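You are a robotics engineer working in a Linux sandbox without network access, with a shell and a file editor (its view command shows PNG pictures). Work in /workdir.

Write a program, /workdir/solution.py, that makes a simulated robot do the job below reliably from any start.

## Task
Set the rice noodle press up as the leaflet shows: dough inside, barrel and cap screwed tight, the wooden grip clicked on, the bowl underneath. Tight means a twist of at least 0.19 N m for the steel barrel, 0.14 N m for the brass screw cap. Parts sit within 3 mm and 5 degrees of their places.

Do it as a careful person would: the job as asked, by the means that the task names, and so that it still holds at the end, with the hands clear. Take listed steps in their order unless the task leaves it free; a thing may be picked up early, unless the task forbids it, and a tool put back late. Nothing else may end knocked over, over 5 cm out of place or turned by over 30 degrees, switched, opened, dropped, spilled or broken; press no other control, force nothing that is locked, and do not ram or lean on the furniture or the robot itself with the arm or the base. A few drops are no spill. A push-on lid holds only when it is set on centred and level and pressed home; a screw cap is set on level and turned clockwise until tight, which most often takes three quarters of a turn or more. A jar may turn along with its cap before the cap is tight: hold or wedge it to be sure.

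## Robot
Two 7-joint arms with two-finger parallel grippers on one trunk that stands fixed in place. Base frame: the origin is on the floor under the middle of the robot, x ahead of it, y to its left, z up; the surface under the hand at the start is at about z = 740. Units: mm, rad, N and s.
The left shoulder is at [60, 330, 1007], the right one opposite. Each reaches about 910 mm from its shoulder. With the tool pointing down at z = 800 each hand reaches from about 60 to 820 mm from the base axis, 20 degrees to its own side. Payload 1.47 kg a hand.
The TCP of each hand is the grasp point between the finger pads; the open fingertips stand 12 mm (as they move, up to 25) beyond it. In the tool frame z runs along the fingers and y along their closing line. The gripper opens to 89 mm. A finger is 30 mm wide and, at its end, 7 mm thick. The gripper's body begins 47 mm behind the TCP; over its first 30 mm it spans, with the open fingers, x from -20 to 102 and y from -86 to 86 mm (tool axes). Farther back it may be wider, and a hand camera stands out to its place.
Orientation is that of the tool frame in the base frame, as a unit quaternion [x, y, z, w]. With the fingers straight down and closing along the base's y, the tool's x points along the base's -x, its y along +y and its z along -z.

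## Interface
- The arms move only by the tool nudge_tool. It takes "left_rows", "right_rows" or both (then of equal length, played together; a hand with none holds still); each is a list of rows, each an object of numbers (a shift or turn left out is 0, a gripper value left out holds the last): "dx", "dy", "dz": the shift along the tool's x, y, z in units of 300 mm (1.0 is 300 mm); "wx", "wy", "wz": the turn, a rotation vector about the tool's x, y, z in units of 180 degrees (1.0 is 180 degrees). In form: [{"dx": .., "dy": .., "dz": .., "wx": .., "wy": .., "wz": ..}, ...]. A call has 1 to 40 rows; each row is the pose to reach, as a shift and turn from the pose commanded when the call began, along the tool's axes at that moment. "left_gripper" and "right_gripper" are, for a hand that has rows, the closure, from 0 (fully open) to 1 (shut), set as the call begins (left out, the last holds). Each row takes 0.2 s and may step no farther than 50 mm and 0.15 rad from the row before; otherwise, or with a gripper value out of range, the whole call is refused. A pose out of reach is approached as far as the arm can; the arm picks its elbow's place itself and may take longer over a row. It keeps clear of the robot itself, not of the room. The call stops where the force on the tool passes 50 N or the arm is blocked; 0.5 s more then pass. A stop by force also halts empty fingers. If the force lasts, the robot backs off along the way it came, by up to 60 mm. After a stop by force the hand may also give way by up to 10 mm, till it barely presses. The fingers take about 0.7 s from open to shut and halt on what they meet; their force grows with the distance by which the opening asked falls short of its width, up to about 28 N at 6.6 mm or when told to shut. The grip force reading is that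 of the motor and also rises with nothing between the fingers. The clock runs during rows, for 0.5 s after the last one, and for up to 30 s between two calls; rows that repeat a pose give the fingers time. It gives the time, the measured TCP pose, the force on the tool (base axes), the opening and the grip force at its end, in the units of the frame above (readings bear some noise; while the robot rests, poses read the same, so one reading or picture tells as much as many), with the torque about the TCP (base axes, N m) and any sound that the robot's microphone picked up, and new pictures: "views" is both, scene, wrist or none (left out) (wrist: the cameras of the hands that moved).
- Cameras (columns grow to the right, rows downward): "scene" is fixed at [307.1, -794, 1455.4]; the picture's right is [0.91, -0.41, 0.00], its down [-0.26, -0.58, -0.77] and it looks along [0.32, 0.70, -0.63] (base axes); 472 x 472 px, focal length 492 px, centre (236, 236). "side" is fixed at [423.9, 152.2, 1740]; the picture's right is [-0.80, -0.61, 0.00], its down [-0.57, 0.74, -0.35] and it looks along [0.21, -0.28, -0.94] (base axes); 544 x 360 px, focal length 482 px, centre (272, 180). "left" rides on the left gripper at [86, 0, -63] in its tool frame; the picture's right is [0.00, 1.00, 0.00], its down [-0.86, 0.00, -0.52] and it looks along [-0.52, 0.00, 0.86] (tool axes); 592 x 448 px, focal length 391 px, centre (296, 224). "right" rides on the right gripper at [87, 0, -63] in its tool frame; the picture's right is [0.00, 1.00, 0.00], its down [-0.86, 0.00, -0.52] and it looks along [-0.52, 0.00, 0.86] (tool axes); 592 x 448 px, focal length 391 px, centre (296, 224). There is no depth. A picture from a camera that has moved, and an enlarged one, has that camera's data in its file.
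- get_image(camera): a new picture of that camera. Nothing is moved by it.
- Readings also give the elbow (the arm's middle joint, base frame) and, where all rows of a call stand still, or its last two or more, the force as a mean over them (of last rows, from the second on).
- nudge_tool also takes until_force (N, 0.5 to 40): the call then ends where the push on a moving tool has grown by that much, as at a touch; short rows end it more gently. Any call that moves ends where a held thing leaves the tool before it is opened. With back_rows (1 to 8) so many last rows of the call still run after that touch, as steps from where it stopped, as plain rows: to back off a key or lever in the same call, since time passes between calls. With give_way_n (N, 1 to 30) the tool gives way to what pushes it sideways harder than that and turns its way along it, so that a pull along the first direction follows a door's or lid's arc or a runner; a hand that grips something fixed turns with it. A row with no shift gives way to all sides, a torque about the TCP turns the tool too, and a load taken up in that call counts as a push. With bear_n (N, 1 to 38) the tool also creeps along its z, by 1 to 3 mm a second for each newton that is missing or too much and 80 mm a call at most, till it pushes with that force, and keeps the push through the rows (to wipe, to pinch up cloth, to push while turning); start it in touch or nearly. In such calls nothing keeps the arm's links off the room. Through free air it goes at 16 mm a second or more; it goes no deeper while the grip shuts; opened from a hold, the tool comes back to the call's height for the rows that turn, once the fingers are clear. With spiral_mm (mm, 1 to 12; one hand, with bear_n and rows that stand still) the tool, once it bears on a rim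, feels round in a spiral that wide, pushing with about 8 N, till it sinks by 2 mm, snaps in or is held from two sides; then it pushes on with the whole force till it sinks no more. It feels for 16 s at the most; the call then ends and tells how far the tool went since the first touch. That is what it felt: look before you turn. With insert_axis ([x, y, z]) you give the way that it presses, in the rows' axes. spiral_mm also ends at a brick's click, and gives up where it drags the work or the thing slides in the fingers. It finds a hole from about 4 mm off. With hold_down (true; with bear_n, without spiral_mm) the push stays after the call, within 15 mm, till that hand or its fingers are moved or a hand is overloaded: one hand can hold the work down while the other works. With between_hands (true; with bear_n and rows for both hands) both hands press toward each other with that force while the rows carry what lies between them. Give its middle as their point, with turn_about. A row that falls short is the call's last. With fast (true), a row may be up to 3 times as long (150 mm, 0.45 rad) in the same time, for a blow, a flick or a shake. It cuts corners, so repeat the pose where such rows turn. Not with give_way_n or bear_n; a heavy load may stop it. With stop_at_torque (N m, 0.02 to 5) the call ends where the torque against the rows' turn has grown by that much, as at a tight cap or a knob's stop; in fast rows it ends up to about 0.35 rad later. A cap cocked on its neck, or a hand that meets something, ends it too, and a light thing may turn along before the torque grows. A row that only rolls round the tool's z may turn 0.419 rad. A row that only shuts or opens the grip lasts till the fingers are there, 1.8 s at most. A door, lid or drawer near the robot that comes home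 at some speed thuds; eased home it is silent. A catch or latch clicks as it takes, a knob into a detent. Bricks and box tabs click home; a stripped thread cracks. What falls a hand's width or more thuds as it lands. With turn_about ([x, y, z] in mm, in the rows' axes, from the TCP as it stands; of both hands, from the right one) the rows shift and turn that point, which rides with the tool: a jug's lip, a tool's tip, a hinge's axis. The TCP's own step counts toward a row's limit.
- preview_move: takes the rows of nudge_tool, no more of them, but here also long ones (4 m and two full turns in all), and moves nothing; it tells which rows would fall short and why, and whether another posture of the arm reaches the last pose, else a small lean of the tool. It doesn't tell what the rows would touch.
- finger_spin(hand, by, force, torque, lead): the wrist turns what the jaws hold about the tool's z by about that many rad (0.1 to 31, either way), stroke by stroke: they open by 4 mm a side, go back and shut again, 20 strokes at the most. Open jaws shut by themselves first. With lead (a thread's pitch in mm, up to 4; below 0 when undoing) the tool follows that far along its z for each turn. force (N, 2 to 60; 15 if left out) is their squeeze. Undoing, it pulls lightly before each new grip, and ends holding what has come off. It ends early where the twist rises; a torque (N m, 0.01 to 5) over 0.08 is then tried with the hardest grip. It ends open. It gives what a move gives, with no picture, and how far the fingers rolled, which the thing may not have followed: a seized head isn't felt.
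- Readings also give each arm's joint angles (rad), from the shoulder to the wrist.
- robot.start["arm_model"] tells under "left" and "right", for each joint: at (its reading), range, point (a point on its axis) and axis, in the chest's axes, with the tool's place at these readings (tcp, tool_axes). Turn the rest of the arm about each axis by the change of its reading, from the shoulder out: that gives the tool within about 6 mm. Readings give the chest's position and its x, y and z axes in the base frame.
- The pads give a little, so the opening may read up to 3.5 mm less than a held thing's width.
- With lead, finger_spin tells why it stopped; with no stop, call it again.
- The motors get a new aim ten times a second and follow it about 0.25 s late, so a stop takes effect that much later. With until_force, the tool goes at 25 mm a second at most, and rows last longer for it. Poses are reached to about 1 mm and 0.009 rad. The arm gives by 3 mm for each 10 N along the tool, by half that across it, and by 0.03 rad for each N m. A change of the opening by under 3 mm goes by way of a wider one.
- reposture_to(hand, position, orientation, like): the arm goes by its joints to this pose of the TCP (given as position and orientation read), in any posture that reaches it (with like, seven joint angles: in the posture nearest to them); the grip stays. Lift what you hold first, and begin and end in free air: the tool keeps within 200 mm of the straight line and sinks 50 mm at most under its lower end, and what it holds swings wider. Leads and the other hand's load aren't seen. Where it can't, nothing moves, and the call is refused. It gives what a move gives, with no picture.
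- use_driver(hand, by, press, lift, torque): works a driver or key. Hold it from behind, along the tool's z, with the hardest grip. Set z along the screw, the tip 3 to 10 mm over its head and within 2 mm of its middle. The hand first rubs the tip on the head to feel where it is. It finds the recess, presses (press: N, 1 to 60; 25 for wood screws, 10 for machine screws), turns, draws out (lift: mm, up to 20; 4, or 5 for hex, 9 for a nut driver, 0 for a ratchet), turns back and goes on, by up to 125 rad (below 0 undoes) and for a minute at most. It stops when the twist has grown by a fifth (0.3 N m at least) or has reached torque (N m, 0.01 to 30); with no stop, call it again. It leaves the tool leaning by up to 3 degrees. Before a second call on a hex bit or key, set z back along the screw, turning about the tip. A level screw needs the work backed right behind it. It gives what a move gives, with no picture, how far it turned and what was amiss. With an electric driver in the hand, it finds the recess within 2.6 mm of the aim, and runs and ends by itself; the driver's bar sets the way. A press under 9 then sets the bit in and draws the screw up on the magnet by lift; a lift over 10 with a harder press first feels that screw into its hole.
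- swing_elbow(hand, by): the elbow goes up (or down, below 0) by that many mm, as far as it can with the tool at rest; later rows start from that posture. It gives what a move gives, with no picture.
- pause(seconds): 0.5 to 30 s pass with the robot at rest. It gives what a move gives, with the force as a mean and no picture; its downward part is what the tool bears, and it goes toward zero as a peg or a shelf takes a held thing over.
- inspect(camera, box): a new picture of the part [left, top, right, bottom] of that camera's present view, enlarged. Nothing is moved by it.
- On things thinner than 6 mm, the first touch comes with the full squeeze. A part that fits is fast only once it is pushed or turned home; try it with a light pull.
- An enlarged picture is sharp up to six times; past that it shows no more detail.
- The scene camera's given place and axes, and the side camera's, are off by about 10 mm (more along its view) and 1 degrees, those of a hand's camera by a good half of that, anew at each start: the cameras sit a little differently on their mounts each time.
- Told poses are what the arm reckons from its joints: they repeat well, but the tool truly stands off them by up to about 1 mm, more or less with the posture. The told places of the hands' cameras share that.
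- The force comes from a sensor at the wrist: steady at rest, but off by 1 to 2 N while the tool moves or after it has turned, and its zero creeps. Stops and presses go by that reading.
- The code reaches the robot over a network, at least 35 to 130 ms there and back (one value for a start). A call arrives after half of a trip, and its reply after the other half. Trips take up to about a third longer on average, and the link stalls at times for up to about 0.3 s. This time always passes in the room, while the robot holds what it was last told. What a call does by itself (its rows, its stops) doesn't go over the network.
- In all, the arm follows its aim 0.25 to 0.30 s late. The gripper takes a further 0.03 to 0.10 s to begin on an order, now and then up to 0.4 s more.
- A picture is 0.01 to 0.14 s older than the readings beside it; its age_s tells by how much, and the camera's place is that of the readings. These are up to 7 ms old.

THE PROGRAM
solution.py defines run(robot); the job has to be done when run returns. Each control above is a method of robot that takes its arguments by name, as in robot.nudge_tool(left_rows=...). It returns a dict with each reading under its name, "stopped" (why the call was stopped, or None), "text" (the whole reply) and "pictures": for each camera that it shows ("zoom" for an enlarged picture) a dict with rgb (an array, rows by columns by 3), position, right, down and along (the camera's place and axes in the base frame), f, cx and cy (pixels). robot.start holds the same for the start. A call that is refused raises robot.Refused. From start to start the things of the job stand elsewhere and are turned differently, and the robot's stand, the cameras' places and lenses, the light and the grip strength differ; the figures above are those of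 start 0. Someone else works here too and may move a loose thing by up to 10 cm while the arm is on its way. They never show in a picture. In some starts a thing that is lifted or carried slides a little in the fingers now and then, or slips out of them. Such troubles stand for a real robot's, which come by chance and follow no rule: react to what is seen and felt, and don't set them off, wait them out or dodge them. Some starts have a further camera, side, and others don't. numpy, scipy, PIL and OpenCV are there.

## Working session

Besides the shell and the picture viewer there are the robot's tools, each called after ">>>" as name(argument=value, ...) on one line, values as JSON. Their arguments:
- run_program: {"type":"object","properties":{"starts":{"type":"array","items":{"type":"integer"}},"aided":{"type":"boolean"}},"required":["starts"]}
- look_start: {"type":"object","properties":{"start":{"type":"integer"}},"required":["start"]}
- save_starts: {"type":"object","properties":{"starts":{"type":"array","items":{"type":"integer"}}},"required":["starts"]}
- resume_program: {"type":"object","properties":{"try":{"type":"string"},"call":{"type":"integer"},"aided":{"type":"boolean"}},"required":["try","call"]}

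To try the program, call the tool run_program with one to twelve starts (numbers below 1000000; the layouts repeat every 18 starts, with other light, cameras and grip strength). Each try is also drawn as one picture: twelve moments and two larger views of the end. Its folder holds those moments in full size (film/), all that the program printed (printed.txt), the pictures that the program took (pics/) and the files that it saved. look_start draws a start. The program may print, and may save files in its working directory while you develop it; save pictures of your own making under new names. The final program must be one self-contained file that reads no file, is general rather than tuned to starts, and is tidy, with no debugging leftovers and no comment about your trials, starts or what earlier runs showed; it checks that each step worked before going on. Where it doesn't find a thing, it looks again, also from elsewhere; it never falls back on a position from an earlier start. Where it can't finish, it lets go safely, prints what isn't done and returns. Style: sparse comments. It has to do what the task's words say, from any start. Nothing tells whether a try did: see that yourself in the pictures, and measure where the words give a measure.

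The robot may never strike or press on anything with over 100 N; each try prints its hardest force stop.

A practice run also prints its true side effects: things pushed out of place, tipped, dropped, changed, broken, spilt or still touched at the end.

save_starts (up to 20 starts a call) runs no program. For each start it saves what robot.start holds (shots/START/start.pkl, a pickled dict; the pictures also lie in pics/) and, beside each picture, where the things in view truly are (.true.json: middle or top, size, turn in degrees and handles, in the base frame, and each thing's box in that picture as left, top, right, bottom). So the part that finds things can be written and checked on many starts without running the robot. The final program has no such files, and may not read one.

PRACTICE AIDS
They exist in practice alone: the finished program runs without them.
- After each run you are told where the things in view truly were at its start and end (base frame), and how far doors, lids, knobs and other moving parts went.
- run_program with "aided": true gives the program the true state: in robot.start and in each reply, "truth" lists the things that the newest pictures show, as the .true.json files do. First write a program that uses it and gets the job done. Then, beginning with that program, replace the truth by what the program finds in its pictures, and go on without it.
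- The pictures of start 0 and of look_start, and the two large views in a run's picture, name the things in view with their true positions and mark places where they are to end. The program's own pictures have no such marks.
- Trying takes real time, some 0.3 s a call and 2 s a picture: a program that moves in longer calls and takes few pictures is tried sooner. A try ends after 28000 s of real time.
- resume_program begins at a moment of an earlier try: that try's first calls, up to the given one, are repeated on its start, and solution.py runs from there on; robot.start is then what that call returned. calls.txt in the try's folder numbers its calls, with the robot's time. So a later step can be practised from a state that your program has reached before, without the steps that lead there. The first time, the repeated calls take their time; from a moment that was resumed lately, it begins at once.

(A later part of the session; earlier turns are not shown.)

```bash
cd /workdir/dev; cat p3_view.py p4_things.py
```

```text
class View:
    """A hand camera's picture, seen through that camera's calibration."""

    def __init__(self, picture, arm):
        self.arm = arm
        self.rgb = picture['rgb'].astype(np.float32)
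        self.told = np.array(picture['position'], float), np.column_stack(
            [picture['right'], picture['down'], picture['along']])
        self.f = picture['f']
        self.centre = np.array([picture['cx'], picture['cy']]) - 0.5
        self.size = np.array(self.rgb.shape[1::-1])
        self.tool = arm.measured()
        self.opening = arm.opening
        self.logs = np.log(cv2.GaussianBlur(self.rgb, (0, 0), 0.8) + 8)

    def pose(self, mount=None):
        mount = self.arm.mount if mount is None else mount
        eye, axes = self.told
        return eye + axes @ mount[:3], axes @ turn(mount[3:])

    @property
    def eye(self):
        return self.pose()[0]

    def project(self, points, mount=None):
        eye, axes = self.pose(mount)
        d = (points - eye) @ axes
        return self.centre + self.f * d[..., :2] / np.maximum(d[..., 2:], 1)

    def on_level(self, pixels, z):
        eye, axes = self.pose()
        rays = np.c_[(pixels - self.centre) / self.f, np.ones(len(pixels))] @ axes.T
        return eye + rays * (z - eye[2]) / np.minimum(rays[:, 2:], -0.05)

    def scale(self, point):
        """Pixels per mm."""
        return self.f / norm(point - self.eye)

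    def inside(self, pixels):
        return ((pixels > 1) & (pixels < self.size - 2)).all(-1)

    def sample(self, image, pixels):
        flat = pixels.reshape(-1, 1, 2).astype(np.float32)
        out = [cv2.remap(image, flat[i:i + 30000], None, cv2.INTER_LINEAR, borderMode=cv2.BORDER_REPLICATE)
               for i in range(0, len(flat), 30000)]
        return np.concatenate(out).reshape(pixels.shape[:-1] + image.shape[2:])

    def normals(self, points, tangents):
        pixels = self.project(points)
        along = unit(self.project(points + 0.2 * tangents) - pixels)
        return pixels, along[..., ::-1] * [1, -1]

    def tones(self):
        """Brightness, redness and yellowness of each pixel, against the table's."""
        r, g, b = np.moveaxis(self.logs - self.arm.table_colour, -1, 0)
        return np.dstack([g, r - g, g - b]).astype(np.float32)

    def skins(self):
        """How much each pixel looks pale, brass, red and blue."""
        light, red, yellow = np.moveaxis(self.tones, -1, 0)
        brass, blue = ramp(yellow, 0.22, 0.45), ramp(yellow, -0.32, -0.52)
        pale = ramp(red + 0.5 * yellow, -0.04, -0.18) * ramp(red, -0.32, -0.22) * (1 - blue) * ramp(light, -1.3, -0.8)
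        return np.dstack([pale, brass, ramp(red, 0.06, 0.19) * (1 - brass), blue]).astype(np.float32)

    def sees(self, points):
        """Whether each point is in the picture and not behind a finger or the bridge."""
        clear = self.inside(self.project(points))
        gap, tip = self.opening / 2, fingertip(self.opening)
        blocks = [(*self.tool, (-16, side * (gap + 0.5), -50), (16, side * (gap + 17), tip + 1)) for side in (1, -1)]
        if self.arm.stand is not None:
            blocks.append((np.r_[self.arm.stand[:2], 0], turn_z(self.arm.stand[2]),
                           (-BRIDGE[0] - 2, -BRIDGE[1] - 2, BRIDGE_UNDER - 2), (BRIDGE[0] + 2, BRIDGE[1] + 2, BRIDGE_TOP)))
        for origin, axes, low, high in blocks:
            start, ray = (points - origin) @ axes, (self.eye - points) @ axes + 1e-9
            a, b = (low - start) / ray, (high - start) / ray
            clear &= np.maximum(np.minimum(a, b).max(-1), 0) > np.minimum(np.maximum(a, b).min(-1), 1)
        return clear


def stand_edges(place, eye):
    """Points of the bridge's outline as seen from the eye, with tangents and outward directions."""
    local = turn_z(-place[2]) @ (eye - [*place[:2], 0])
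    points, outward = [], []
    for axis, side in itertools.product((0, 1), (1, -1)):
        out = np.eye(3)[axis] * side
        z = BRIDGE_UNDER if local @ out > BRIDGE[axis] else BRIDGE_TOP
        for s in np.linspace(-0.93, 0.93, (40, 20)[axis]):
            points.append(out * BRIDGE[axis] + np.eye(3)[1 - axis] * s * BRIDGE[1 - axis] + UP * z)
            outward.append(out)
    for out in heading(np.linspace(0, 2 * math.pi, 30, endpoint=False)):
        points.append(out * OUTLET + UP * (BRIDGE_UNDER if local @ out < OUTLET else BRIDGE_TOP))
        outward.append(-out)
    return np.array(points), np.cross(UP, outward), np.array(outward)


def from_stand(place, points):
    return points @ turn_z(place[2]).T + [*place[:2], 0]


def stand_marks(view, place, reach):
    """Where the green of the bridge ends, within reach (mm) of where it should."""
    points, tangents, outward = stand_edges(place, view.eye)
    world, axes = from_stand(place, points), turn_z(place[2]).T
    pixels, normal = view.normals(world, tangents @ axes)
    normal *= np.sign(((view.project(world + outward @ axes) - pixels) * normal).sum(1))[:, None]
    span = reach * view.scale(world.mean(0)) + 2
    steps = np.arange(-span, span, 0.25)
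    track = pixels[:, None] + steps[:, None] * normal[:, None]
    balanced = view.rgb / np.exp(view.arm.table_colour)
    profile = view.sample(balanced[..., 0] - 0.75 * balanced[..., 1], track)
    rise = gaussian_filter1d(profile, 3, axis=1, order=1)
    best = rise.argmax(1)
    good = ((best > 2) & (best < len(steps) - 3) & view.inside(track).all(1)
            & (profile.min(1) < -0.01) & (profile[:, -1] > 0.05))
    return points[good], (pixels + steps[best][:, None] * normal)[good], normal[good]


def fit_stand(views, place, reaches, calibrate):
    """The stand's x, y and yaw; with calibrate, also the mount of the views' camera."""
    arm = views[0].arm

    def misses(x):
        mount = x[3:] if calibrate else None
        gaps = [((v.project(from_stand(x[:3], p), mount) - u) * n).sum(1) / v.scale(np.r_[x[:2], BRIDGE_TOP])
                for v, (p, u, n) in zip(views, marks)]
        return np.concatenate(gaps + [x[3:6] / 40, x[6:] * 25, (x[:3] - start) / 100])

    start = np.array(place, float)
    for reach in reaches:
        marks = [stand_marks(v, place, reach) for v in views]
        x = np.r_[place, arm.mount] if calibrate else place
        found = least_squares(misses, x, loss='cauchy', f_scale=max(0.2, reach / 6), x_scale='jac')
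        place = found.x[:3]
        if calibrate:
            arm.mount = found.x[3:]
    return place, int((abs(found.fun) < 0.8).sum()) / len(views)


def find_stand(views, spots):
    """The best of the spots for a green bridge with a steel collar; with its yaw and score."""
    def greenness(view, points):
        pixels = view.project(points)
        green = (view.tones[..., 1] < -0.28) & (view.tones[..., 2] > -0.55)
        return np.where(view.inside(pixels), view.sample(green.astype(np.float32), pixels), 0.4)

    around = heading(np.linspace(0, 2 * math.pi, 12, endpoint=False))
    deck = lattice((-26, 26), np.linspace(-74, 74, 7), (BRIDGE_TOP,))
    beside = lattice((-44, 44), (-50, -25, 0, 25, 50), (BRIDGE_TOP,))
    best = (-9, None)
    for view in views:
        at = np.c_[spots, np.zeros(len(spots))][:, None]
        collar = (greenness(view, at + around * 31 + UP * BRIDGE_TOP).mean(1)
                  - greenness(view, at + around * 6 + UP * BRIDGE_TOP).mean(1))
        for k in np.argsort(-collar)[:12]:
            yaws = np.linspace(-math.pi / 2, math.pi / 2, 46)
            shapes = [np.array([from_stand([*spots[k], a], s) for a in yaws]) for s in (deck, beside)]
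            score = collar[k] + greenness(view, shapes[0]).mean(1) - greenness(view, shapes[1]).mean(1)
            if score.max() > best[0]:
                best = (float(score.max()), np.r_[spots[k], yaws[score.argmax()]])
    return best[1], best[0]


PALE, BRASS, RED, BLUE, MIRROR = range(5)


class Shape:
    """A turned part: its section as (radius, height) corners, anticlockwise, and the skin of each face."""

    def __init__(self, section, skins, ring=None, patch=None, creases=()):
        self.corners = np.array(section, float)
        self.skins = np.broadcast_to(skins, len(section))
        self.ring, self.patch, self.creases = ring, patch, creases
        self.radius, self.height = self.corners.max(0)
        self.runs = np.roll(self.corners, -1, 0) - self.corners
        self.normals = unit(self.runs[:, ::-1] * [1, -1])
        self.solid = np.zeros((int(self.height * 4) + 9, int(self.radius * 4) + 9), np.uint8)
        cv2.fillPoly(self.solid, [np.int32(self.corners * 4 + [0, 4])], 1)
        self.solid = cv2.erode(self.solid, np.ones((3, 3), np.uint8))

    def contour(self, eye):
        """The edges that an eye in the part's frame sees: points, tangents, ways into the face, skins."""
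        around = heading(np.linspace(0, 2 * math.pi, 48, endpoint=False))
        found = []
        for k, (r, z) in enumerate(self.corners):
            (nr, nz), (dr, dz) = self.normals[k], self.runs[k]
            facing = [(around @ eye - r) * self.normals[j, 0] + (eye[2] - z) * self.normals[j, 1] > 0 for j in (k - 1, k)]
            for j, own, other, way in ((k - 1, *facing, -1), (k, *facing[::-1], 1)):
                marked = self.skins[k] != self.skins[k - 1] and self.skins[j] != MIRROR
                edge = own & (~other | marked)
                out = around[edge & (np.arange(48) % (1 if r > 10 else 3) == 0) & (r > 0)]
                into = unit(self.runs[j]) * way
                found.append((out * r + UP * z, np.cross(UP, out), out * into[0] + UP * into[1], self.skins[j]))
            if k in self.creases:
                out = around[facing[0] & facing[1]]
                found.append((out * r + UP * z, np.cross(UP, out), -out, MIRROR))
            cosine = (r * nr - (eye[2] - z) * nz) / (nr * norm(eye[:2]) + 1e-9)
            if abs(cosine) < 1 and nr > 0 and abs(dz) > 6:
                along = (np.arange(int(abs(dz) / 4)) + 0.5)[:, None] / int(abs(dz) / 4)
                for side in (1, -1):
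                    out = heading(math.atan2(eye[1], eye[0]) + side * math.acos(cosine))
                    points = out * (r + dr * along) + UP * (z + dz * along)
                    found.append((points, points * 0 + unit(out * dr + UP * dz), points * 0 - out, self.skins[k]))
        points, tangents, inward = (np.concatenate([f[i] for f in found]) for i in range(3))
        skins = np.concatenate([np.full(len(f[0]), f[3]) for f in found])
        rays = points[:, None] + unit(eye - points)[:, None] * np.r_[np.geomspace(1, 12, 12), 15:110:2.5][:, None]
        rows = np.clip(rays[..., 2] * 4 + 4.5, 0, self.solid.shape[0] - 1).astype(int)
        columns = np.clip(np.hypot(rays[..., 0], rays[..., 1]) * 4 + 0.5, 0, self.solid.shape[1] - 1).astype(int)
        free = ~self.solid[rows, columns].any(1)
        return points[free], tangents[free], inward[free], skins[free]


# A standing part is noticed by a ring (skin, inner and outer radius, height), a fallen one by a patch
# (skin, radius, height).
SHAPES = {
    'disc': Shape([(0, 0), (19.5, 0), (21, 1.5), (21, 14.5), (19.5, 16), (0, 16)], BRASS,
                  (BRASS, 0, 21, 12), (BRASS, 19, 8), creases=(1, 2, 3, 4)),
    'barrel': Shape([(26.5, 0), (29.8, 0), (29.8, 12), (25, 12), (25, 94), (24, 95), (23, 95), (22, 94), (22, 9), (26.5, 9)],
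                    [PALE, MIRROR, PALE, MIRROR, PALE, PALE, PALE, MIRROR, MIRROR, MIRROR],
                    (PALE, 21.5, 25.5, 95), (PALE, 27, 47)),
    'dough': Shape([(0, 0), (15, 0), (18, 3), (18, 42), (15, 45), (0, 45)], PALE, (PALE, 0, 20, 24), (PALE, 20, 22)),
    'plunger': Shape([(0, 0), (19, 0), (21, 2), (21, 10), (6, 10), (6, 83), (4.5, 85), (0, 85)],
                     [PALE] * 4 + [MIRROR, PALE, PALE, MIRROR], (PALE, 0, 21, 8), (PALE, 17, 6)),
    'cap': Shape([(26, 0), (29, 0), (29, 20), (7, 20), (7, 17), (10.5, 13), (26, 13)], BRASS,
                 (BRASS, 7, 29, 16), (BRASS, 26, 10), creases=(0, 1, 2, 3, 5)),
    'grip': Shape([(7.5, 0), (15, 0), (15, 13), (24, 19.5), (23.3, 31), (12.5, 37), (0, 38), (0, 12), (7.5, 12)], RED,
                  (RED, 0, 24, 25), (RED, 22, 22), creases=(0, 1)),
    'bowl': Shape([(0, 0), (27, 0), (44, 20), (49, 30), (51, 44), (53.5, 44), (53.5, 47), (50, 47), (50, 44),
                   (46, 44), (40, 22), (24, 6), (0, 6)], [PALE] * 4 + [BLUE] * 4 + [PALE] * 5,
                  (BLUE, 49, 54, 46), (PALE, 46, 28)),
    'plate': Shape([(0, 0), (45, 0), (45, 5), (0, 5)], BLUE, (BLUE, 0, 45, 4), (BLUE, 45, 3)),
    'collar': Shape([(0, 0), (28, 0), (28, 8), (0, 8)], PALE),
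}
# Lying steel mirrors the ceiling instead of the table.
LYING = {
    'barrel': Shape(SHAPES['barrel'].corners, [PALE] * 7 + [MIRROR] * 3),
    'plunger': Shape(SHAPES['plunger'].corners, PALE),
}
EITHER_WAY_UP = ('disc', 'dough')


@dataclass
class Thing:
    """A part by the middle of its underside and its axis; score tells how well pictures bear that out."""
    name: str
    foot: np.ndarray
    axis: np.ndarray
    score: float = 0.0
    merit: float = 0.0

    @property
    def shape(self):
        return LYING[self.name] if self.name in LYING and abs(self.axis[2]) < 0.6 else SHAPES[self.name]

    @property
    def frame(self):
        return turn(swing(UP, self.axis + [1e-7, 0, 0]))

    @property
    def middle(self):
        return self.at(self.shape.height / 2)

    @property
    def lean(self):
        return angle(UP, self.axis)

    @property
    def top(self):
        return self.middle[2] + self.extent(UP)

    @property
    def bottom(self):
        return self.middle[2] - self.extent(-UP)

    @property
    def standing(self):
        """Whether it is upright on the table, or on the plate."""
        return self.lean < 0.01 and self.foot[2] < TABLE + 7

    def at(self, height):
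        return self.foot + self.axis * height

    def extent(self, direction):
        """How far it reaches from its middle in that direction."""
        along = self.axis @ direction
        return (self.shape.corners @ [norm(self.axis - along * direction), along]).max() - along * self.shape.height / 2

    def outline(self, view):
        return self.foot + self.shape.contour((view.eye - self.foot) @ self.frame)[0] @ self.frame.T

    def shown_by(self, view):
        return view.sees(self.outline(view)).mean() > 0.5

    def reversed(self):
        return replace(self, foot=self.at(self.shape.height), axis=-self.axis)

    def moved(self, twist):
        axis = turn(twist[3:]) @ self.axis
        return replace(self, foot=self.middle + twist[:3] - axis * self.shape.height / 2, axis=axis)


def resting(name, spot, axis):
    """The part with that axis on the table, its middle over the spot."""
    thing = Thing(name, spot - axis * SHAPES[name].height / 2, axis)
    return replace(thing, foot=thing.foot + UP * (TABLE - thing.bottom))


def shifts(*vectors):
    return [np.r_[v, 0, 0, 0] for v in vectors]


def turns(*vectors):
    return [np.r_[0, 0, 0, v] for v in vectors]


def sliding(reach):
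    return shifts([reach, 0, 0], [0, reach, 0])


def shifting(reach):
    return shifts(*np.eye(3) * reach)


def evidence(view, thing, twists, blur):
    """Edge strength across each outline point, and how far each twist moves the point there."""
    frame = thing.frame
    points, tangents, inward, skins = thing.shape.contour((view.eye - thing.foot) @ frame)
    points, tangents, inward = thing.foot + points @ frame.T, tangents @ frame.T, inward @ frame.T
    seen = view.sees(points)
    if seen.sum() <= 0.3 * len(seen):
        return None
    points, tangents, inward, skins = points[seen], tangents[seen], inward[seen], skins[seen]
    pixels, normal = view.normals(points, tangents)
    normal *= np.sign(((pixels - view.project(points + 0.2 * inward)) * normal).sum(1))[:, None]
    motion = np.array([((view.project(points + 0.01 * (t[:3] + np.cross(t[3:], points - thing.middle))) - pixels)
                        * normal).sum(1) * 200 for t in twists])
    span = int(abs(motion).sum(0).max()) + 12
    track = pixels[:, None] + normal[:, None] * (np.arange(-span, span + 1) / 2)[:, None]
    own = view.sample(view.skins, track)[np.arange(len(skins)), :, skins % MIRROR] * (skins != MIRROR)[:, None]
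    contrast = np.clip(-gaussian_filter1d(own, 2, axis=1, order=1) * 7, 0, 1.2)
    slope = gaussian_filter1d(view.sample(view.tones, track), 1.5, axis=1, order=1) * [1, 3, 2]
    strength = contrast + 0.6 * np.tanh(np.linalg.norm(slope, axis=-1) * 8)
    width = int(np.linalg.norm(motion, axis=0).mean() * blur / 2) * 2 + 1
    return maximum_filter1d(strength, width, axis=1), motion, contrast[skins != MIRROR, span - 2:span + 3].max(1)


def fit(views, thing, twists, levels=5, stiffness=0.01):
    """Moves the thing by up to the twists, coarse to fine, till its outline lies on the pictures' edges."""
    twists = np.array(twists)
    steps = {1: 9, 2: 9, 3: 7}.get(len(twists), 5)
    grid = lattice(*[np.linspace(-1, 1, steps)] * len(twists))
    total = np.zeros(len(twists))
    for level in range(levels + 1):
        size = 0.5 ** level
        found = [e for e in (evidence(v, thing, twists * size, 1.6 / (steps - 1)) for v in views) if e]
        if not found:
            return replace(thing, score=0.0, merit=0.0)
        if level < levels:
            merit = 0
            for strength, motion, _ in found:
                at = grid @ motion + strength.shape[1] // 2
                low, rows = at.astype(int), np.arange(len(strength))
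                merit = merit + (strength[rows, low] * (1 + low - at) + strength[rows, low + 1] * (at - low)).sum(1)
            merit = merit / sum(len(e[0]) for e in found) - stiffness * ((total + grid * size) ** 2).sum(1)
            step = grid[merit.argmax()] * size
            total += step
            thing = thing.moved(step @ twists)
    contrasts = np.concatenate([e[2] for e in found])
    explained = sum(len(e[0]) for e in found) * (merit.max() - 0.2) / len(views)
    return replace(thing, merit=explained, score=float(np.minimum(contrasts * 1.5, 1).sum() / max(len(contrasts), 1)))


def sightings(views, name, low, high):
    """Spots on the table where a picture shows the part's ring."""
    skin, inner, outer, z = SHAPES[name].ring
    xs, ys = np.arange(low[0], high[0], 2.0), np.arange(low[1], high[1], 2.0)
    grid = lattice(xs, ys, [TABLE + z]).reshape(len(xs), len(ys), 3)
    r = np.hypot(*np.meshgrid(*[np.arange(-32, 33) * 2.0] * 2))
    ring = (r >= inner) & (r <= outer)
    rest = ~ring & (r >= inner - 6) & (r <= outer + 6)
    kernel = (ring / ring.sum() - rest / rest.sum()).astype(np.float32)
    spots = []
    for view in views:
        pixels = view.project(grid)
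        match = cv2.filter2D(view.sample(view.skins[..., skin].copy(), pixels), -1, kernel) * view.inside(pixels)
        peaks = (match == maximum_filter(match, 15)) & (match > 0.15)
        spots += zip(match[peaks], grid[peaks] - UP * z)
    chosen = []
    for _, spot in sorted(spots, key=lambda s: -s[0]):
        if all(norm(spot - other) > 20 for other in chosen):
            chosen.append(spot)
    return chosen[:6]


def patches(views, name, low, high, others):
    """Places in space where the pictures show a patch of the part's skin that is none of the other things."""
    skin, radius, _ = SHAPES[name].patch
    axes = np.arange(low[0], high[0], 6), np.arange(low[1], high[1], 6), TABLE + np.arange(10, 270, 10)
    grid = lattice(*axes)
    votes, voters = np.zeros((2, len(grid)))
    for view in views:
        image = view.skins[..., skin].copy()
        for outline in others(view, skin):
            cv2.fillConvexPoly(image, cv2.convexHull(np.int32(view.project(outline).clip(-9999, 9999))), 0)
        size = radius * view.f / (view.eye[2] - TABLE - 30)
        image = cv2.GaussianBlur(image, (0, 0), size * 0.5) - cv2.GaussianBlur(image, (0, 0), size * 1.3)
        near = np.nonzero(view.inside(view.project(grid)))[0]
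        seen = near[view.sees(grid[near])]
        if len(seen):
            votes[seen] += view.sample(image, view.project(grid[seen]))
            voters[seen] += 1
    match = (votes / (voters + 1) - 0.0002 * (grid[:, 2] - TABLE)).reshape([len(a) for a in axes])
    peaks = ((match == maximum_filter(match, 7)) & (match > 0.04)).ravel()
    return list(grid[peaks][np.argsort(-match.ravel()[peaks])])


def any_pose(views, name, spot):
    """The part as it best explains the pictures, with its patch near the spot."""
    k = np.arange(38 if name in EITHER_WAY_UP else 70)
    z = 1 - k / 34.5
    axes = heading(k * 2.39996) * np.sqrt(1 - z ** 2)[:, None] + z[:, None] * UP
    _, radius, height = SHAPES[name].patch

    def best(things, count):
        return sorted(things, key=lambda t: (t.bottom < TABLE - 12, -t.merit))[:count]

    found = [fit(views, Thing(name, spot - a * height, a), shifting(5 + radius / 3), 1) for a in axes]
    for count, size, levels in ((3, 8, 3), (1, 5, 5)):
        found = [t for way in (1, -1) for t in best([t for t in found if (t.axis[2] > 0) == (way > 0)], count)]
        found = [fit(views, t, shifting(size) + turns(*t.frame.T[:2] * size / 27), levels) for t in found]
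    thing = best(found, 1)[0]
    if name in EITHER_WAY_UP and thing.axis[2] < 0:
        thing = thing.reversed()
    if thing.lean < 0.2:
        upright = fit(views, replace(thing, foot=thing.middle - UP * thing.shape.height / 2, axis=UP), shifting(3))
        if thing.lean < 0.07 or upright.merit > 0.92 * thing.merit:
            return upright
    return thing


def find_leaflet(views):
    """The two ends of the leaflet's lower edge, or None."""
    xs, ys = np.arange(500, 1100, 3.0), np.arange(-650, 650, 3.0)
    grid = lattice(xs, ys, [TABLE]).reshape(len(xs), len(ys), 3)
    edge = []
    for view in views:
        seen = view.sees(grid)
        paper = (view.sample(view.skins[..., PALE].copy(), view.project(grid)) > 0.7) & seen
        paper = cv2.morphologyEx(paper.astype(np.uint8), cv2.MORPH_OPEN, np.ones((3, 3), np.uint8))
        _, labels, boxes, _ = cv2.connectedComponentsWithStats(paper)
        for k in np.nonzero(boxes[1:, cv2.CC_STAT_WIDTH] * 3 > 140)[0] + 1:
            columns = np.nonzero((labels == k).any(0))[0]
            rows = (labels == k).argmax(0)[columns]
            edge += list(grid[rows, columns, :2][seen[rows - 3, columns]])
    if len(edge) < 40:
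        return None
    edge = np.array(edge)
    lines = []
    for a in np.arange(-0.7, 0.7, 0.01):
        depth = edge @ heading(a)[:2]
        counts, levels = np.histogram(depth, np.arange(depth.min(), depth.max() + 9, 4))
        lines.append((counts.max(), a, levels[counts.argmax()] + 2))
    _, a, level = max(lines)
    edge = edge[abs(edge @ heading(a)[:2] - level) < 5]
    return edge[edge[:, 1].argmin()], edge[edge[:, 1].argmax()]
```

```bash
cd /workdir/dev; cat p5_room.py
```

```text
@dataclass
class Fitting:
    """How a part is held, and the heights of its underside at the press.

    Held from above, the fingertips are at the height tips over its underside. Held aslant, the pads
    are at its waist; the second waist is for fingers that come from its underside.
    """
    width: float
    tips: float
    waists: tuple
    entry: float
    seat: float
    rim: float = 0.0
    twist: float = 0.0
    lying: float = math.pi / 2


FITTINGS = {
    'disc': Fitting(42, 5.5, (10.5,), entry=COLLAR_TOP, seat=BRIDGE_TOP, rim=COLLAR_TOP),
    'barrel': Fitting(50, 62, (60, 38), entry=BRIDGE_TOP + 16, seat=BRIDGE_TOP + 7, twist=0.40, lying=1.62),
    'dough': Fitting(36, 28, (26,), entry=BRIDGE_TOP + 96, seat=BRIDGE_TOP + 16, rim=BRIDGE_TOP + 96),
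    'plunger': Fitting(12, 50, (30,), entry=BRIDGE_TOP + 96, seat=BRIDGE_TOP + 61, lying=1.78),
    'cap': Fitting(58, 4, (11, 9), entry=BRIDGE_TOP + 146, seat=BRIDGE_TOP + 90, twist=0.30),
    'grip': Fitting(48, 17, (23, 24), entry=BRIDGE_TOP + 146, seat=BRIDGE_TOP + 134),
}
PITCH, THREAD = 3.0, 6.0
FINE_TILTS = (0.0, 0.08, 0.16, 0.24, 0.32, 0.4)
WIDE_TILTS = (0.0, 0.12, 0.18) + tuple(way * t for way in (1, -1) for t in np.arange(0.24, 3.15, 0.12))
YAWS = np.linspace(-math.pi, math.pi, 36, endpoint=False)


@dataclass
class Hold:
    """The tool's pose in the frame of the part that it holds."""
    name: str
    p: np.ndarray
    R: np.ndarray
    width: float
    opening: float
    risk: float = 0.0

    def pose(self, thing, yaw):
        frame = thing.frame @ turn_z(yaw)
        return thing.foot + frame @ self.p, frame @ self.R

    def thing(self, p, R):
        frame = R @ self.R.T
        return Thing(self.name, p - frame @ self.p, frame[:, 2])

    def as_seen(self, thing, p, R):
        """The hold on a thing seen there, which the closing fingers have centred between them."""
        if self.name != 'bowl':
            y = R[:, 1]
            axis = unit(thing.axis - (thing.axis @ y) * y)
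            middle = thing.middle - ((thing.middle - p) @ y) * y
            thing = replace(thing, foot=middle - axis * thing.shape.height / 2, axis=axis)
        frame = R @ self.R.T
        frame = turn(swing(frame[:, 2], thing.axis)) @ frame
        return replace(self, p=frame.T @ (p - thing.foot), R=frame.T @ R)


Plan = collections.namedtuple('Plan', 'cost arm hold start start_yaw goal goal_yaw')


def holds(name, tilts, spare=15):
    """Ways to hold the part, with the fingers tilted by so much against its axis."""
    if name == 'bowl':
        for side, tilt, flare in itertools.product((1, -1), tilts, (0.14, 0.5)):
            R = turn([0, flare, 0]) @ attitude(side * math.pi / 2, tilt)
            if abs(tilt) < 0.55:
                yield Hold(name, [50 - 14 * flare, 0, 29] - R[:, 2] * fingertip(6), R, 6, 15 + spare, 4 * flare)
        return
    fitting = FITTINGS[name]
    for tilt in tilts:
        R, waists = attitude(0, tilt), fitting.waists[int(abs(tilt) > 1.95):]
        if abs(tilt) < 0.45:
            places = [(UP * max(fitting.tips, 2 + 15 * math.sin(abs(tilt))), 0)]
        else:
            places = []
            for waist, (inset, risk) in itertools.product(waists[:1], ((11, 0.5), (6, 1.5))):
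                # The fingers' corners have to clear the table both when the part stands and when it lies.
                headroom = waist if abs(tilt) < math.pi / 2 else SHAPES[name].height - waist
                aside = np.clip((fitting.width / 2 - headroom) / 1.4, inset - 15, 15 - inset)
                aside *= np.clip(1.3 * math.sin(2 * tilt), -1, 1)
                places.append((UP * waist + inset * R[:, 2] + aside * R[:, 0], risk))
        for tips, risk in places:
            yield Hold(name, tips - R[:, 2] * fingertip(fitting.width), R, fitting.width, fitting.width + spare, risk)


def rise(p, R, level):
    """The shift between the fingers, as steep as may be, that takes their tips up to that level."""
    way = UP - R[2, 1] * R[:, 1]
    return way * max(level - (p + 20 * R[:, 2])[2], 0) / way[2]


@functools.lru_cache(None)
def hand_shape(opening, width):
    """Points in the tool's frame, each with a radius, that cover the hand."""
    gap, tip = opening / 2, max(fingertip(opening), fingertip(width))
    knuckle = np.array([55 + 0.37 * opening, -36 - 0.33 * opening])
    link = np.linspace([gap + 16, tip - 42], knuckle, 4)
    finger = [(16, y, z) for y in (gap, gap + 7) for z in (tip, tip - 13, tip - 26, tip - 40)]
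    finger += [(9, gap + 14, tip - 10), (9, gap + 14, tip - 26)] + [(8, y, z) for y, z in link]
    points = [(x * share, y * side, z, 0) for x, y, z in finger for share in (-1, 0, 1) for side in (1, -1)]
    for z, back, front, half in ((-46, -17, 27, 42), (-54, -21, 30, 52), (-72, -24, 32, 53), (-90, -27, 34, 53),
                                 (-110, -30, 36, 52), (-130, -34, 37, 50), (-150, -37, 38, 46)):
        rim = np.r_[lattice((back, front), np.linspace(4 - half, half - 4, 7)),
                    lattice(np.linspace(back + 4, front - 4, 3), (-half, half))]
        points += [(x, y, z, 0) for x, y in rim]
    for x, z, half in ((-43, -82, 18), (-56, -82, 18), (-56, -101, 18), (-56, -120, 18), (55, -103, 5),
                       (74, -77, 15), (87, -70, 15), (99, -65, 15), (111, -86, 15)):
        points += [(x, y, z, 0) for y in (-half, 0, half)]
    return np.array(points + [(0, 0, z, 48) for z in (-195, -220, -247)])


class Room:
    """What stands on the table, as upright blocks to keep the arms clear of."""

    def __init__(self):
        self.stand = None
        self.leaflet = None
        self.things = {}
        self.failed = []

    def blocks(self, without=(), tower=COLLAR_TOP):
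        """Rows of x, y, yaw, half length, half width, rounding, top and underside."""
        rows = [(0,) * 8]
        if self.stand is not None:
            rows += [(*self.stand, *BRIDGE, 0, BRIDGE_TOP, BRIDGE_UNDER), (*self.stand, 0, 0, 30, tower, BRIDGE_UNDER)]
            for x, y, *size in ((0, 77, 34, 7, 0, BRIDGE_TOP), (0, 86, 54, 17, 0, TABLE + 9),
                                (44, 88, 0, 0, 8, TABLE + 14), (-44, 88, 0, 0, 8, TABLE + 14)):
                rows += [(*at[:2], self.stand[2], *size, 0) for at in from_stand(self.stand, lattice([x], [y, -y], [0]))]
        if self.leaflet is not None:
            a, b = self.leaflet
            yaw = math.atan2(b[0] - a[0], a[1] - b[1]) + math.pi
            for depth in np.arange(0, 135, 9):
                middle = (a + b) / 2 + heading(yaw)[:2] * (depth + 200) / 2
                rows.append((*middle, yaw, (200 - depth) / 2, norm(b - a) / 2, 0, TABLE + 2 * (depth + 9), 0))
        for name, t in self.things.items():
            if name not in without:
                rounding = t.shape.radius * abs(t.axis[2])
                rows.append((*t.middle[:2], math.atan2(t.axis[1], t.axis[0]), t.shape.height / 2 * math.sin(t.lean),
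                             t.shape.radius - rounding, rounding, t.top, t.bottom))
        return np.array(rows, float)

    def outlines(self, without, view, skin):
        """Outlines of the known things that have that skin."""
        known = [t for name, t in self.things.items() if name != without]
        known.append(Thing('collar', np.r_[self.stand[:2], BRIDGE_TOP], UP))
        found = [t.outline(view) for t in known if skin in t.shape.skins]
        if self.leaflet is not None:
            edge = np.c_[self.leaflet, [TABLE, TABLE]]
            found.append(np.r_[edge - [4, 0, 0], edge + [135, 0, 270]])
        return found

    @staticmethod
    def gaps(spheres, blocks):
        """How far each sphere is beside, above and below each block."""
        dx, dy = spheres[:, :1] - blocks[:, 0], spheres[:, 1:2] - blocks[:, 1]
        c, s = np.cos(blocks[:, 2]), np.sin(blocks[:, 2])
        beside = np.hypot(np.maximum(abs(dx * c + dy * s) - blocks[:, 3], 0),
                          np.maximum(abs(dy * c - dx * s) - blocks[:, 4], 0))
        z, radius = spheres[:, 2:3], spheres[:, 3:]
        return beside - blocks[:, 5] - radius, z - radius - blocks[:, 6], blocks[:, 7] - z - radius

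    @staticmethod
    def body(arm, p, R, opening, width, hold=None):
        hand = hand_shape(round(opening), round(width))
        wrist = arm.wrist(p, R)
        forearm = wrist + unit(arm.shoulder + 200 * UP - wrist) * np.arange(0, 200, 45)[:, None]
        spheres = [np.c_[p + hand[:, :3] @ R.T, hand[:, 3]], np.c_[forearm, np.full(len(forearm), 56)]]
        if hold:
            t = hold.thing(p, R)
            ring = np.r_[heading(YAWS[::3]) * t.shape.radius, [[0, 0, 0]]] @ t.frame.T
            spheres += [np.c_[t.at(h) + ring, np.zeros(len(ring))] for h in (0, t.shape.height)]
        return np.concatenate(spheres)

    def clearance(self, body, blocks, underneath=False):
        if (body[:, 2] - body[:, 3]).min() < TABLE + 1:
            return 0.0
        return np.max(self.gaps(body, blocks)[:3 if underneath else 2], 0).min()

    def strain(self, arm, p, R, hold, blocks, underneath=False):
        """How awkward or cramped a pose is; infinite if it will not do."""
        effort = arm.effort(p, R)
        if effort == math.inf:
            return effort
        clear = self.clearance(self.body(arm, p, R, hold.opening, hold.width), blocks, underneath)
        if clear < 2:
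            return math.inf
        again = sum(a is arm and norm(p - q) < 12 and np.trace(R.T @ S) > 2.9 for a, q, S in self.failed)
        return effort + (max(14 - clear, 0) / 5) ** 2 + 10 * again

    def beside(self, point, without):
        blocks = self.blocks(without)
        return self.gaps(np.r_[point, 0][None], blocks)[0][0], blocks[:, 6]

    def lowered(self, thing, most=math.inf):
        """The thing at rest on whatever is under its middle, if that is no farther than most."""
        beside, tops = self.beside(thing.middle, [thing.name])
        gap = thing.bottom - np.max(tops[(beside <= 0) & (tops < thing.middle[2])], initial=TABLE)
        return replace(thing, foot=thing.foot - gap * UP) if abs(gap) < most else thing

    def way_out(self, thing, R):
        """The level shift that takes the thing from under the bridge."""
        across = heading(self.stand[2])
        x, y, _ = turn_z(-self.stand[2]) @ (thing.middle - [*self.stand[:2], 0])
        side = -np.sign(R[:, 2] @ across) if abs(R[:, 2] @ across) > 0.6 else np.sign(x)
        overlap = BRIDGE[0] + 3 + thing.extent(-np.sign(x) * across) - abs(x)
        if overlap < 0 or abs(y) > BRIDGE[1] or thing.bottom > BRIDGE_UNDER - 30:
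            return np.zeros(3)
        return side * across * (BRIDGE[0] + 6 + thing.extent(-side * across) - side * x)

    def best_yaw(self, arm, hold, thing, blocks):
        options = [(math.inf, 0.0)]
        frame = thing.frame
        for yaw in YAWS + math.atan2(thing.axis[1], thing.axis[0]):
            if -(frame @ turn_z(yaw) @ hold.R)[2, 2] > math.cos(MOST_LEAN):
                p, R = hold.pose(thing, yaw)
                cost = arm.effort(p, R)
                if cost < math.inf:
                    out = self.way_out(thing, R)
                    cost = self.strain(arm, p + out, R, hold, blocks) + 4 * R[2, 1] ** 2
                    if out.any():
                        cost += self.strain(arm, p, R, hold, blocks, abs(out @ R[:, 1]) < 6)
                options.append((cost, yaw))
        return min(options)

    def plan(self, arms, thing, goals, tilts=WIDE_TILTS, gone=(), tower=COLLAR_TOP):
        """The easiest way to take the thing to one of the goals, or None."""
        here, there = self.blocks([thing.name, *gone], tower), self.blocks([thing.name, *gone])
        starts = [thing, thing.reversed()] if thing.name in EITHER_WAY_UP and not thing.standing else [thing]
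        best = Plan(math.inf, *[None] * 6)
        for spare in (15, 8) if goals else ():
            for start, arm, hold in itertools.product(starts, arms, holds(thing.name, tilts, spare)):
                picking, start_yaw = self.best_yaw(arm, hold, start, here)
                for rank, goal in enumerate(goals):
                    cost = picking + hold.risk + 0.3 * rank
                    if cost < best.cost:
                        placing, goal_yaw = self.best_yaw(arm, hold, goal, there)
                        if cost + 2 * placing < best.cost:
                            best = Plan(cost + 2 * placing, arm, hold, start, start_yaw, goal, goal_yaw)
            if best.arm:
                return best
        return None

    def route(self, arm, p, R, opening, margin=18.0):
        """Poses that rise, pass over everything on the way, and come straight down at the goal.

        With a load the way may bend, if that keeps it lower.
        """
        attitude_at, turned = arm.blend(p, R)
        way = (p - arm.p) * [1, 1, 0]
        shares = np.linspace(0, 1, 2 + int(max(norm(way) / 20, turned / 0.1)))[:, None]
        attitudes = [attitude_at(s) for s in shares[:, 0]]
        blocks = self.blocks([arm.hold.name] if arm.hold else [])
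        floor = TABLE + (25 if arm.hold else 110)
        options = []
        for bend in (0, 0.15, -0.15, 0.3, -0.3) if arm.hold else (0,):
            points = arm.p + shares * (p - arm.p) + bend * np.sin(math.pi * shares) * np.cross(UP, way)
            for _ in range(2):
                for point, attitude_there in zip(points, attitudes):
                    body = self.body(arm, *arm.within_reach(point, attitude_there), opening, opening, arm.hold)
                    beside, above, _ = self.gaps(body, blocks)
                    point[2] += max(np.max(margin - above[beside < margin], initial=0), floor - body[:, 2].min())
                z = maximum_filter1d(points[:, 2], 3)
                points[:, 2] = np.minimum(np.maximum.accumulate(z), np.maximum.accumulate(z[::-1])[::-1])
            if not bend or all(arm.effort(*pose) < math.inf for pose in zip(points, attitudes)):
                options.append((points[:, 2].mean() + 40 * abs(bend), bend, points))
        return list(zip(min(options)[2], attitudes)) + [(p, R)]

    def free_spots(self, thing, arm):
        """Places on the table with room all round, within easy reach of the arm."""
        size = max(thing.shape.radius, thing.shape.height / 2 * (not thing.standing))
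        spots = lattice(np.arange(440, 700, 20), np.arange(-440, 441, 20), [TABLE], [size])
        beside = self.gaps(spots, self.blocks([thing.name]))[0].min(1)
        reach = np.linalg.norm((spots[:, :3] - arm.shoulder)[:, :2], axis=1)
        cost = np.maximum(75 - beside, 0) * 8 + np.linalg.norm(spots[:, :3] - thing.foot, axis=1)
        chosen = []
        for k in np.argsort(cost):
            if 380 < reach[k] < 620 and beside[k] > 25 and all(norm(spots[k, :3] - c) > 70 for c in chosen):
                chosen.append(spots[k, :3])
        return chosen[:6]
```

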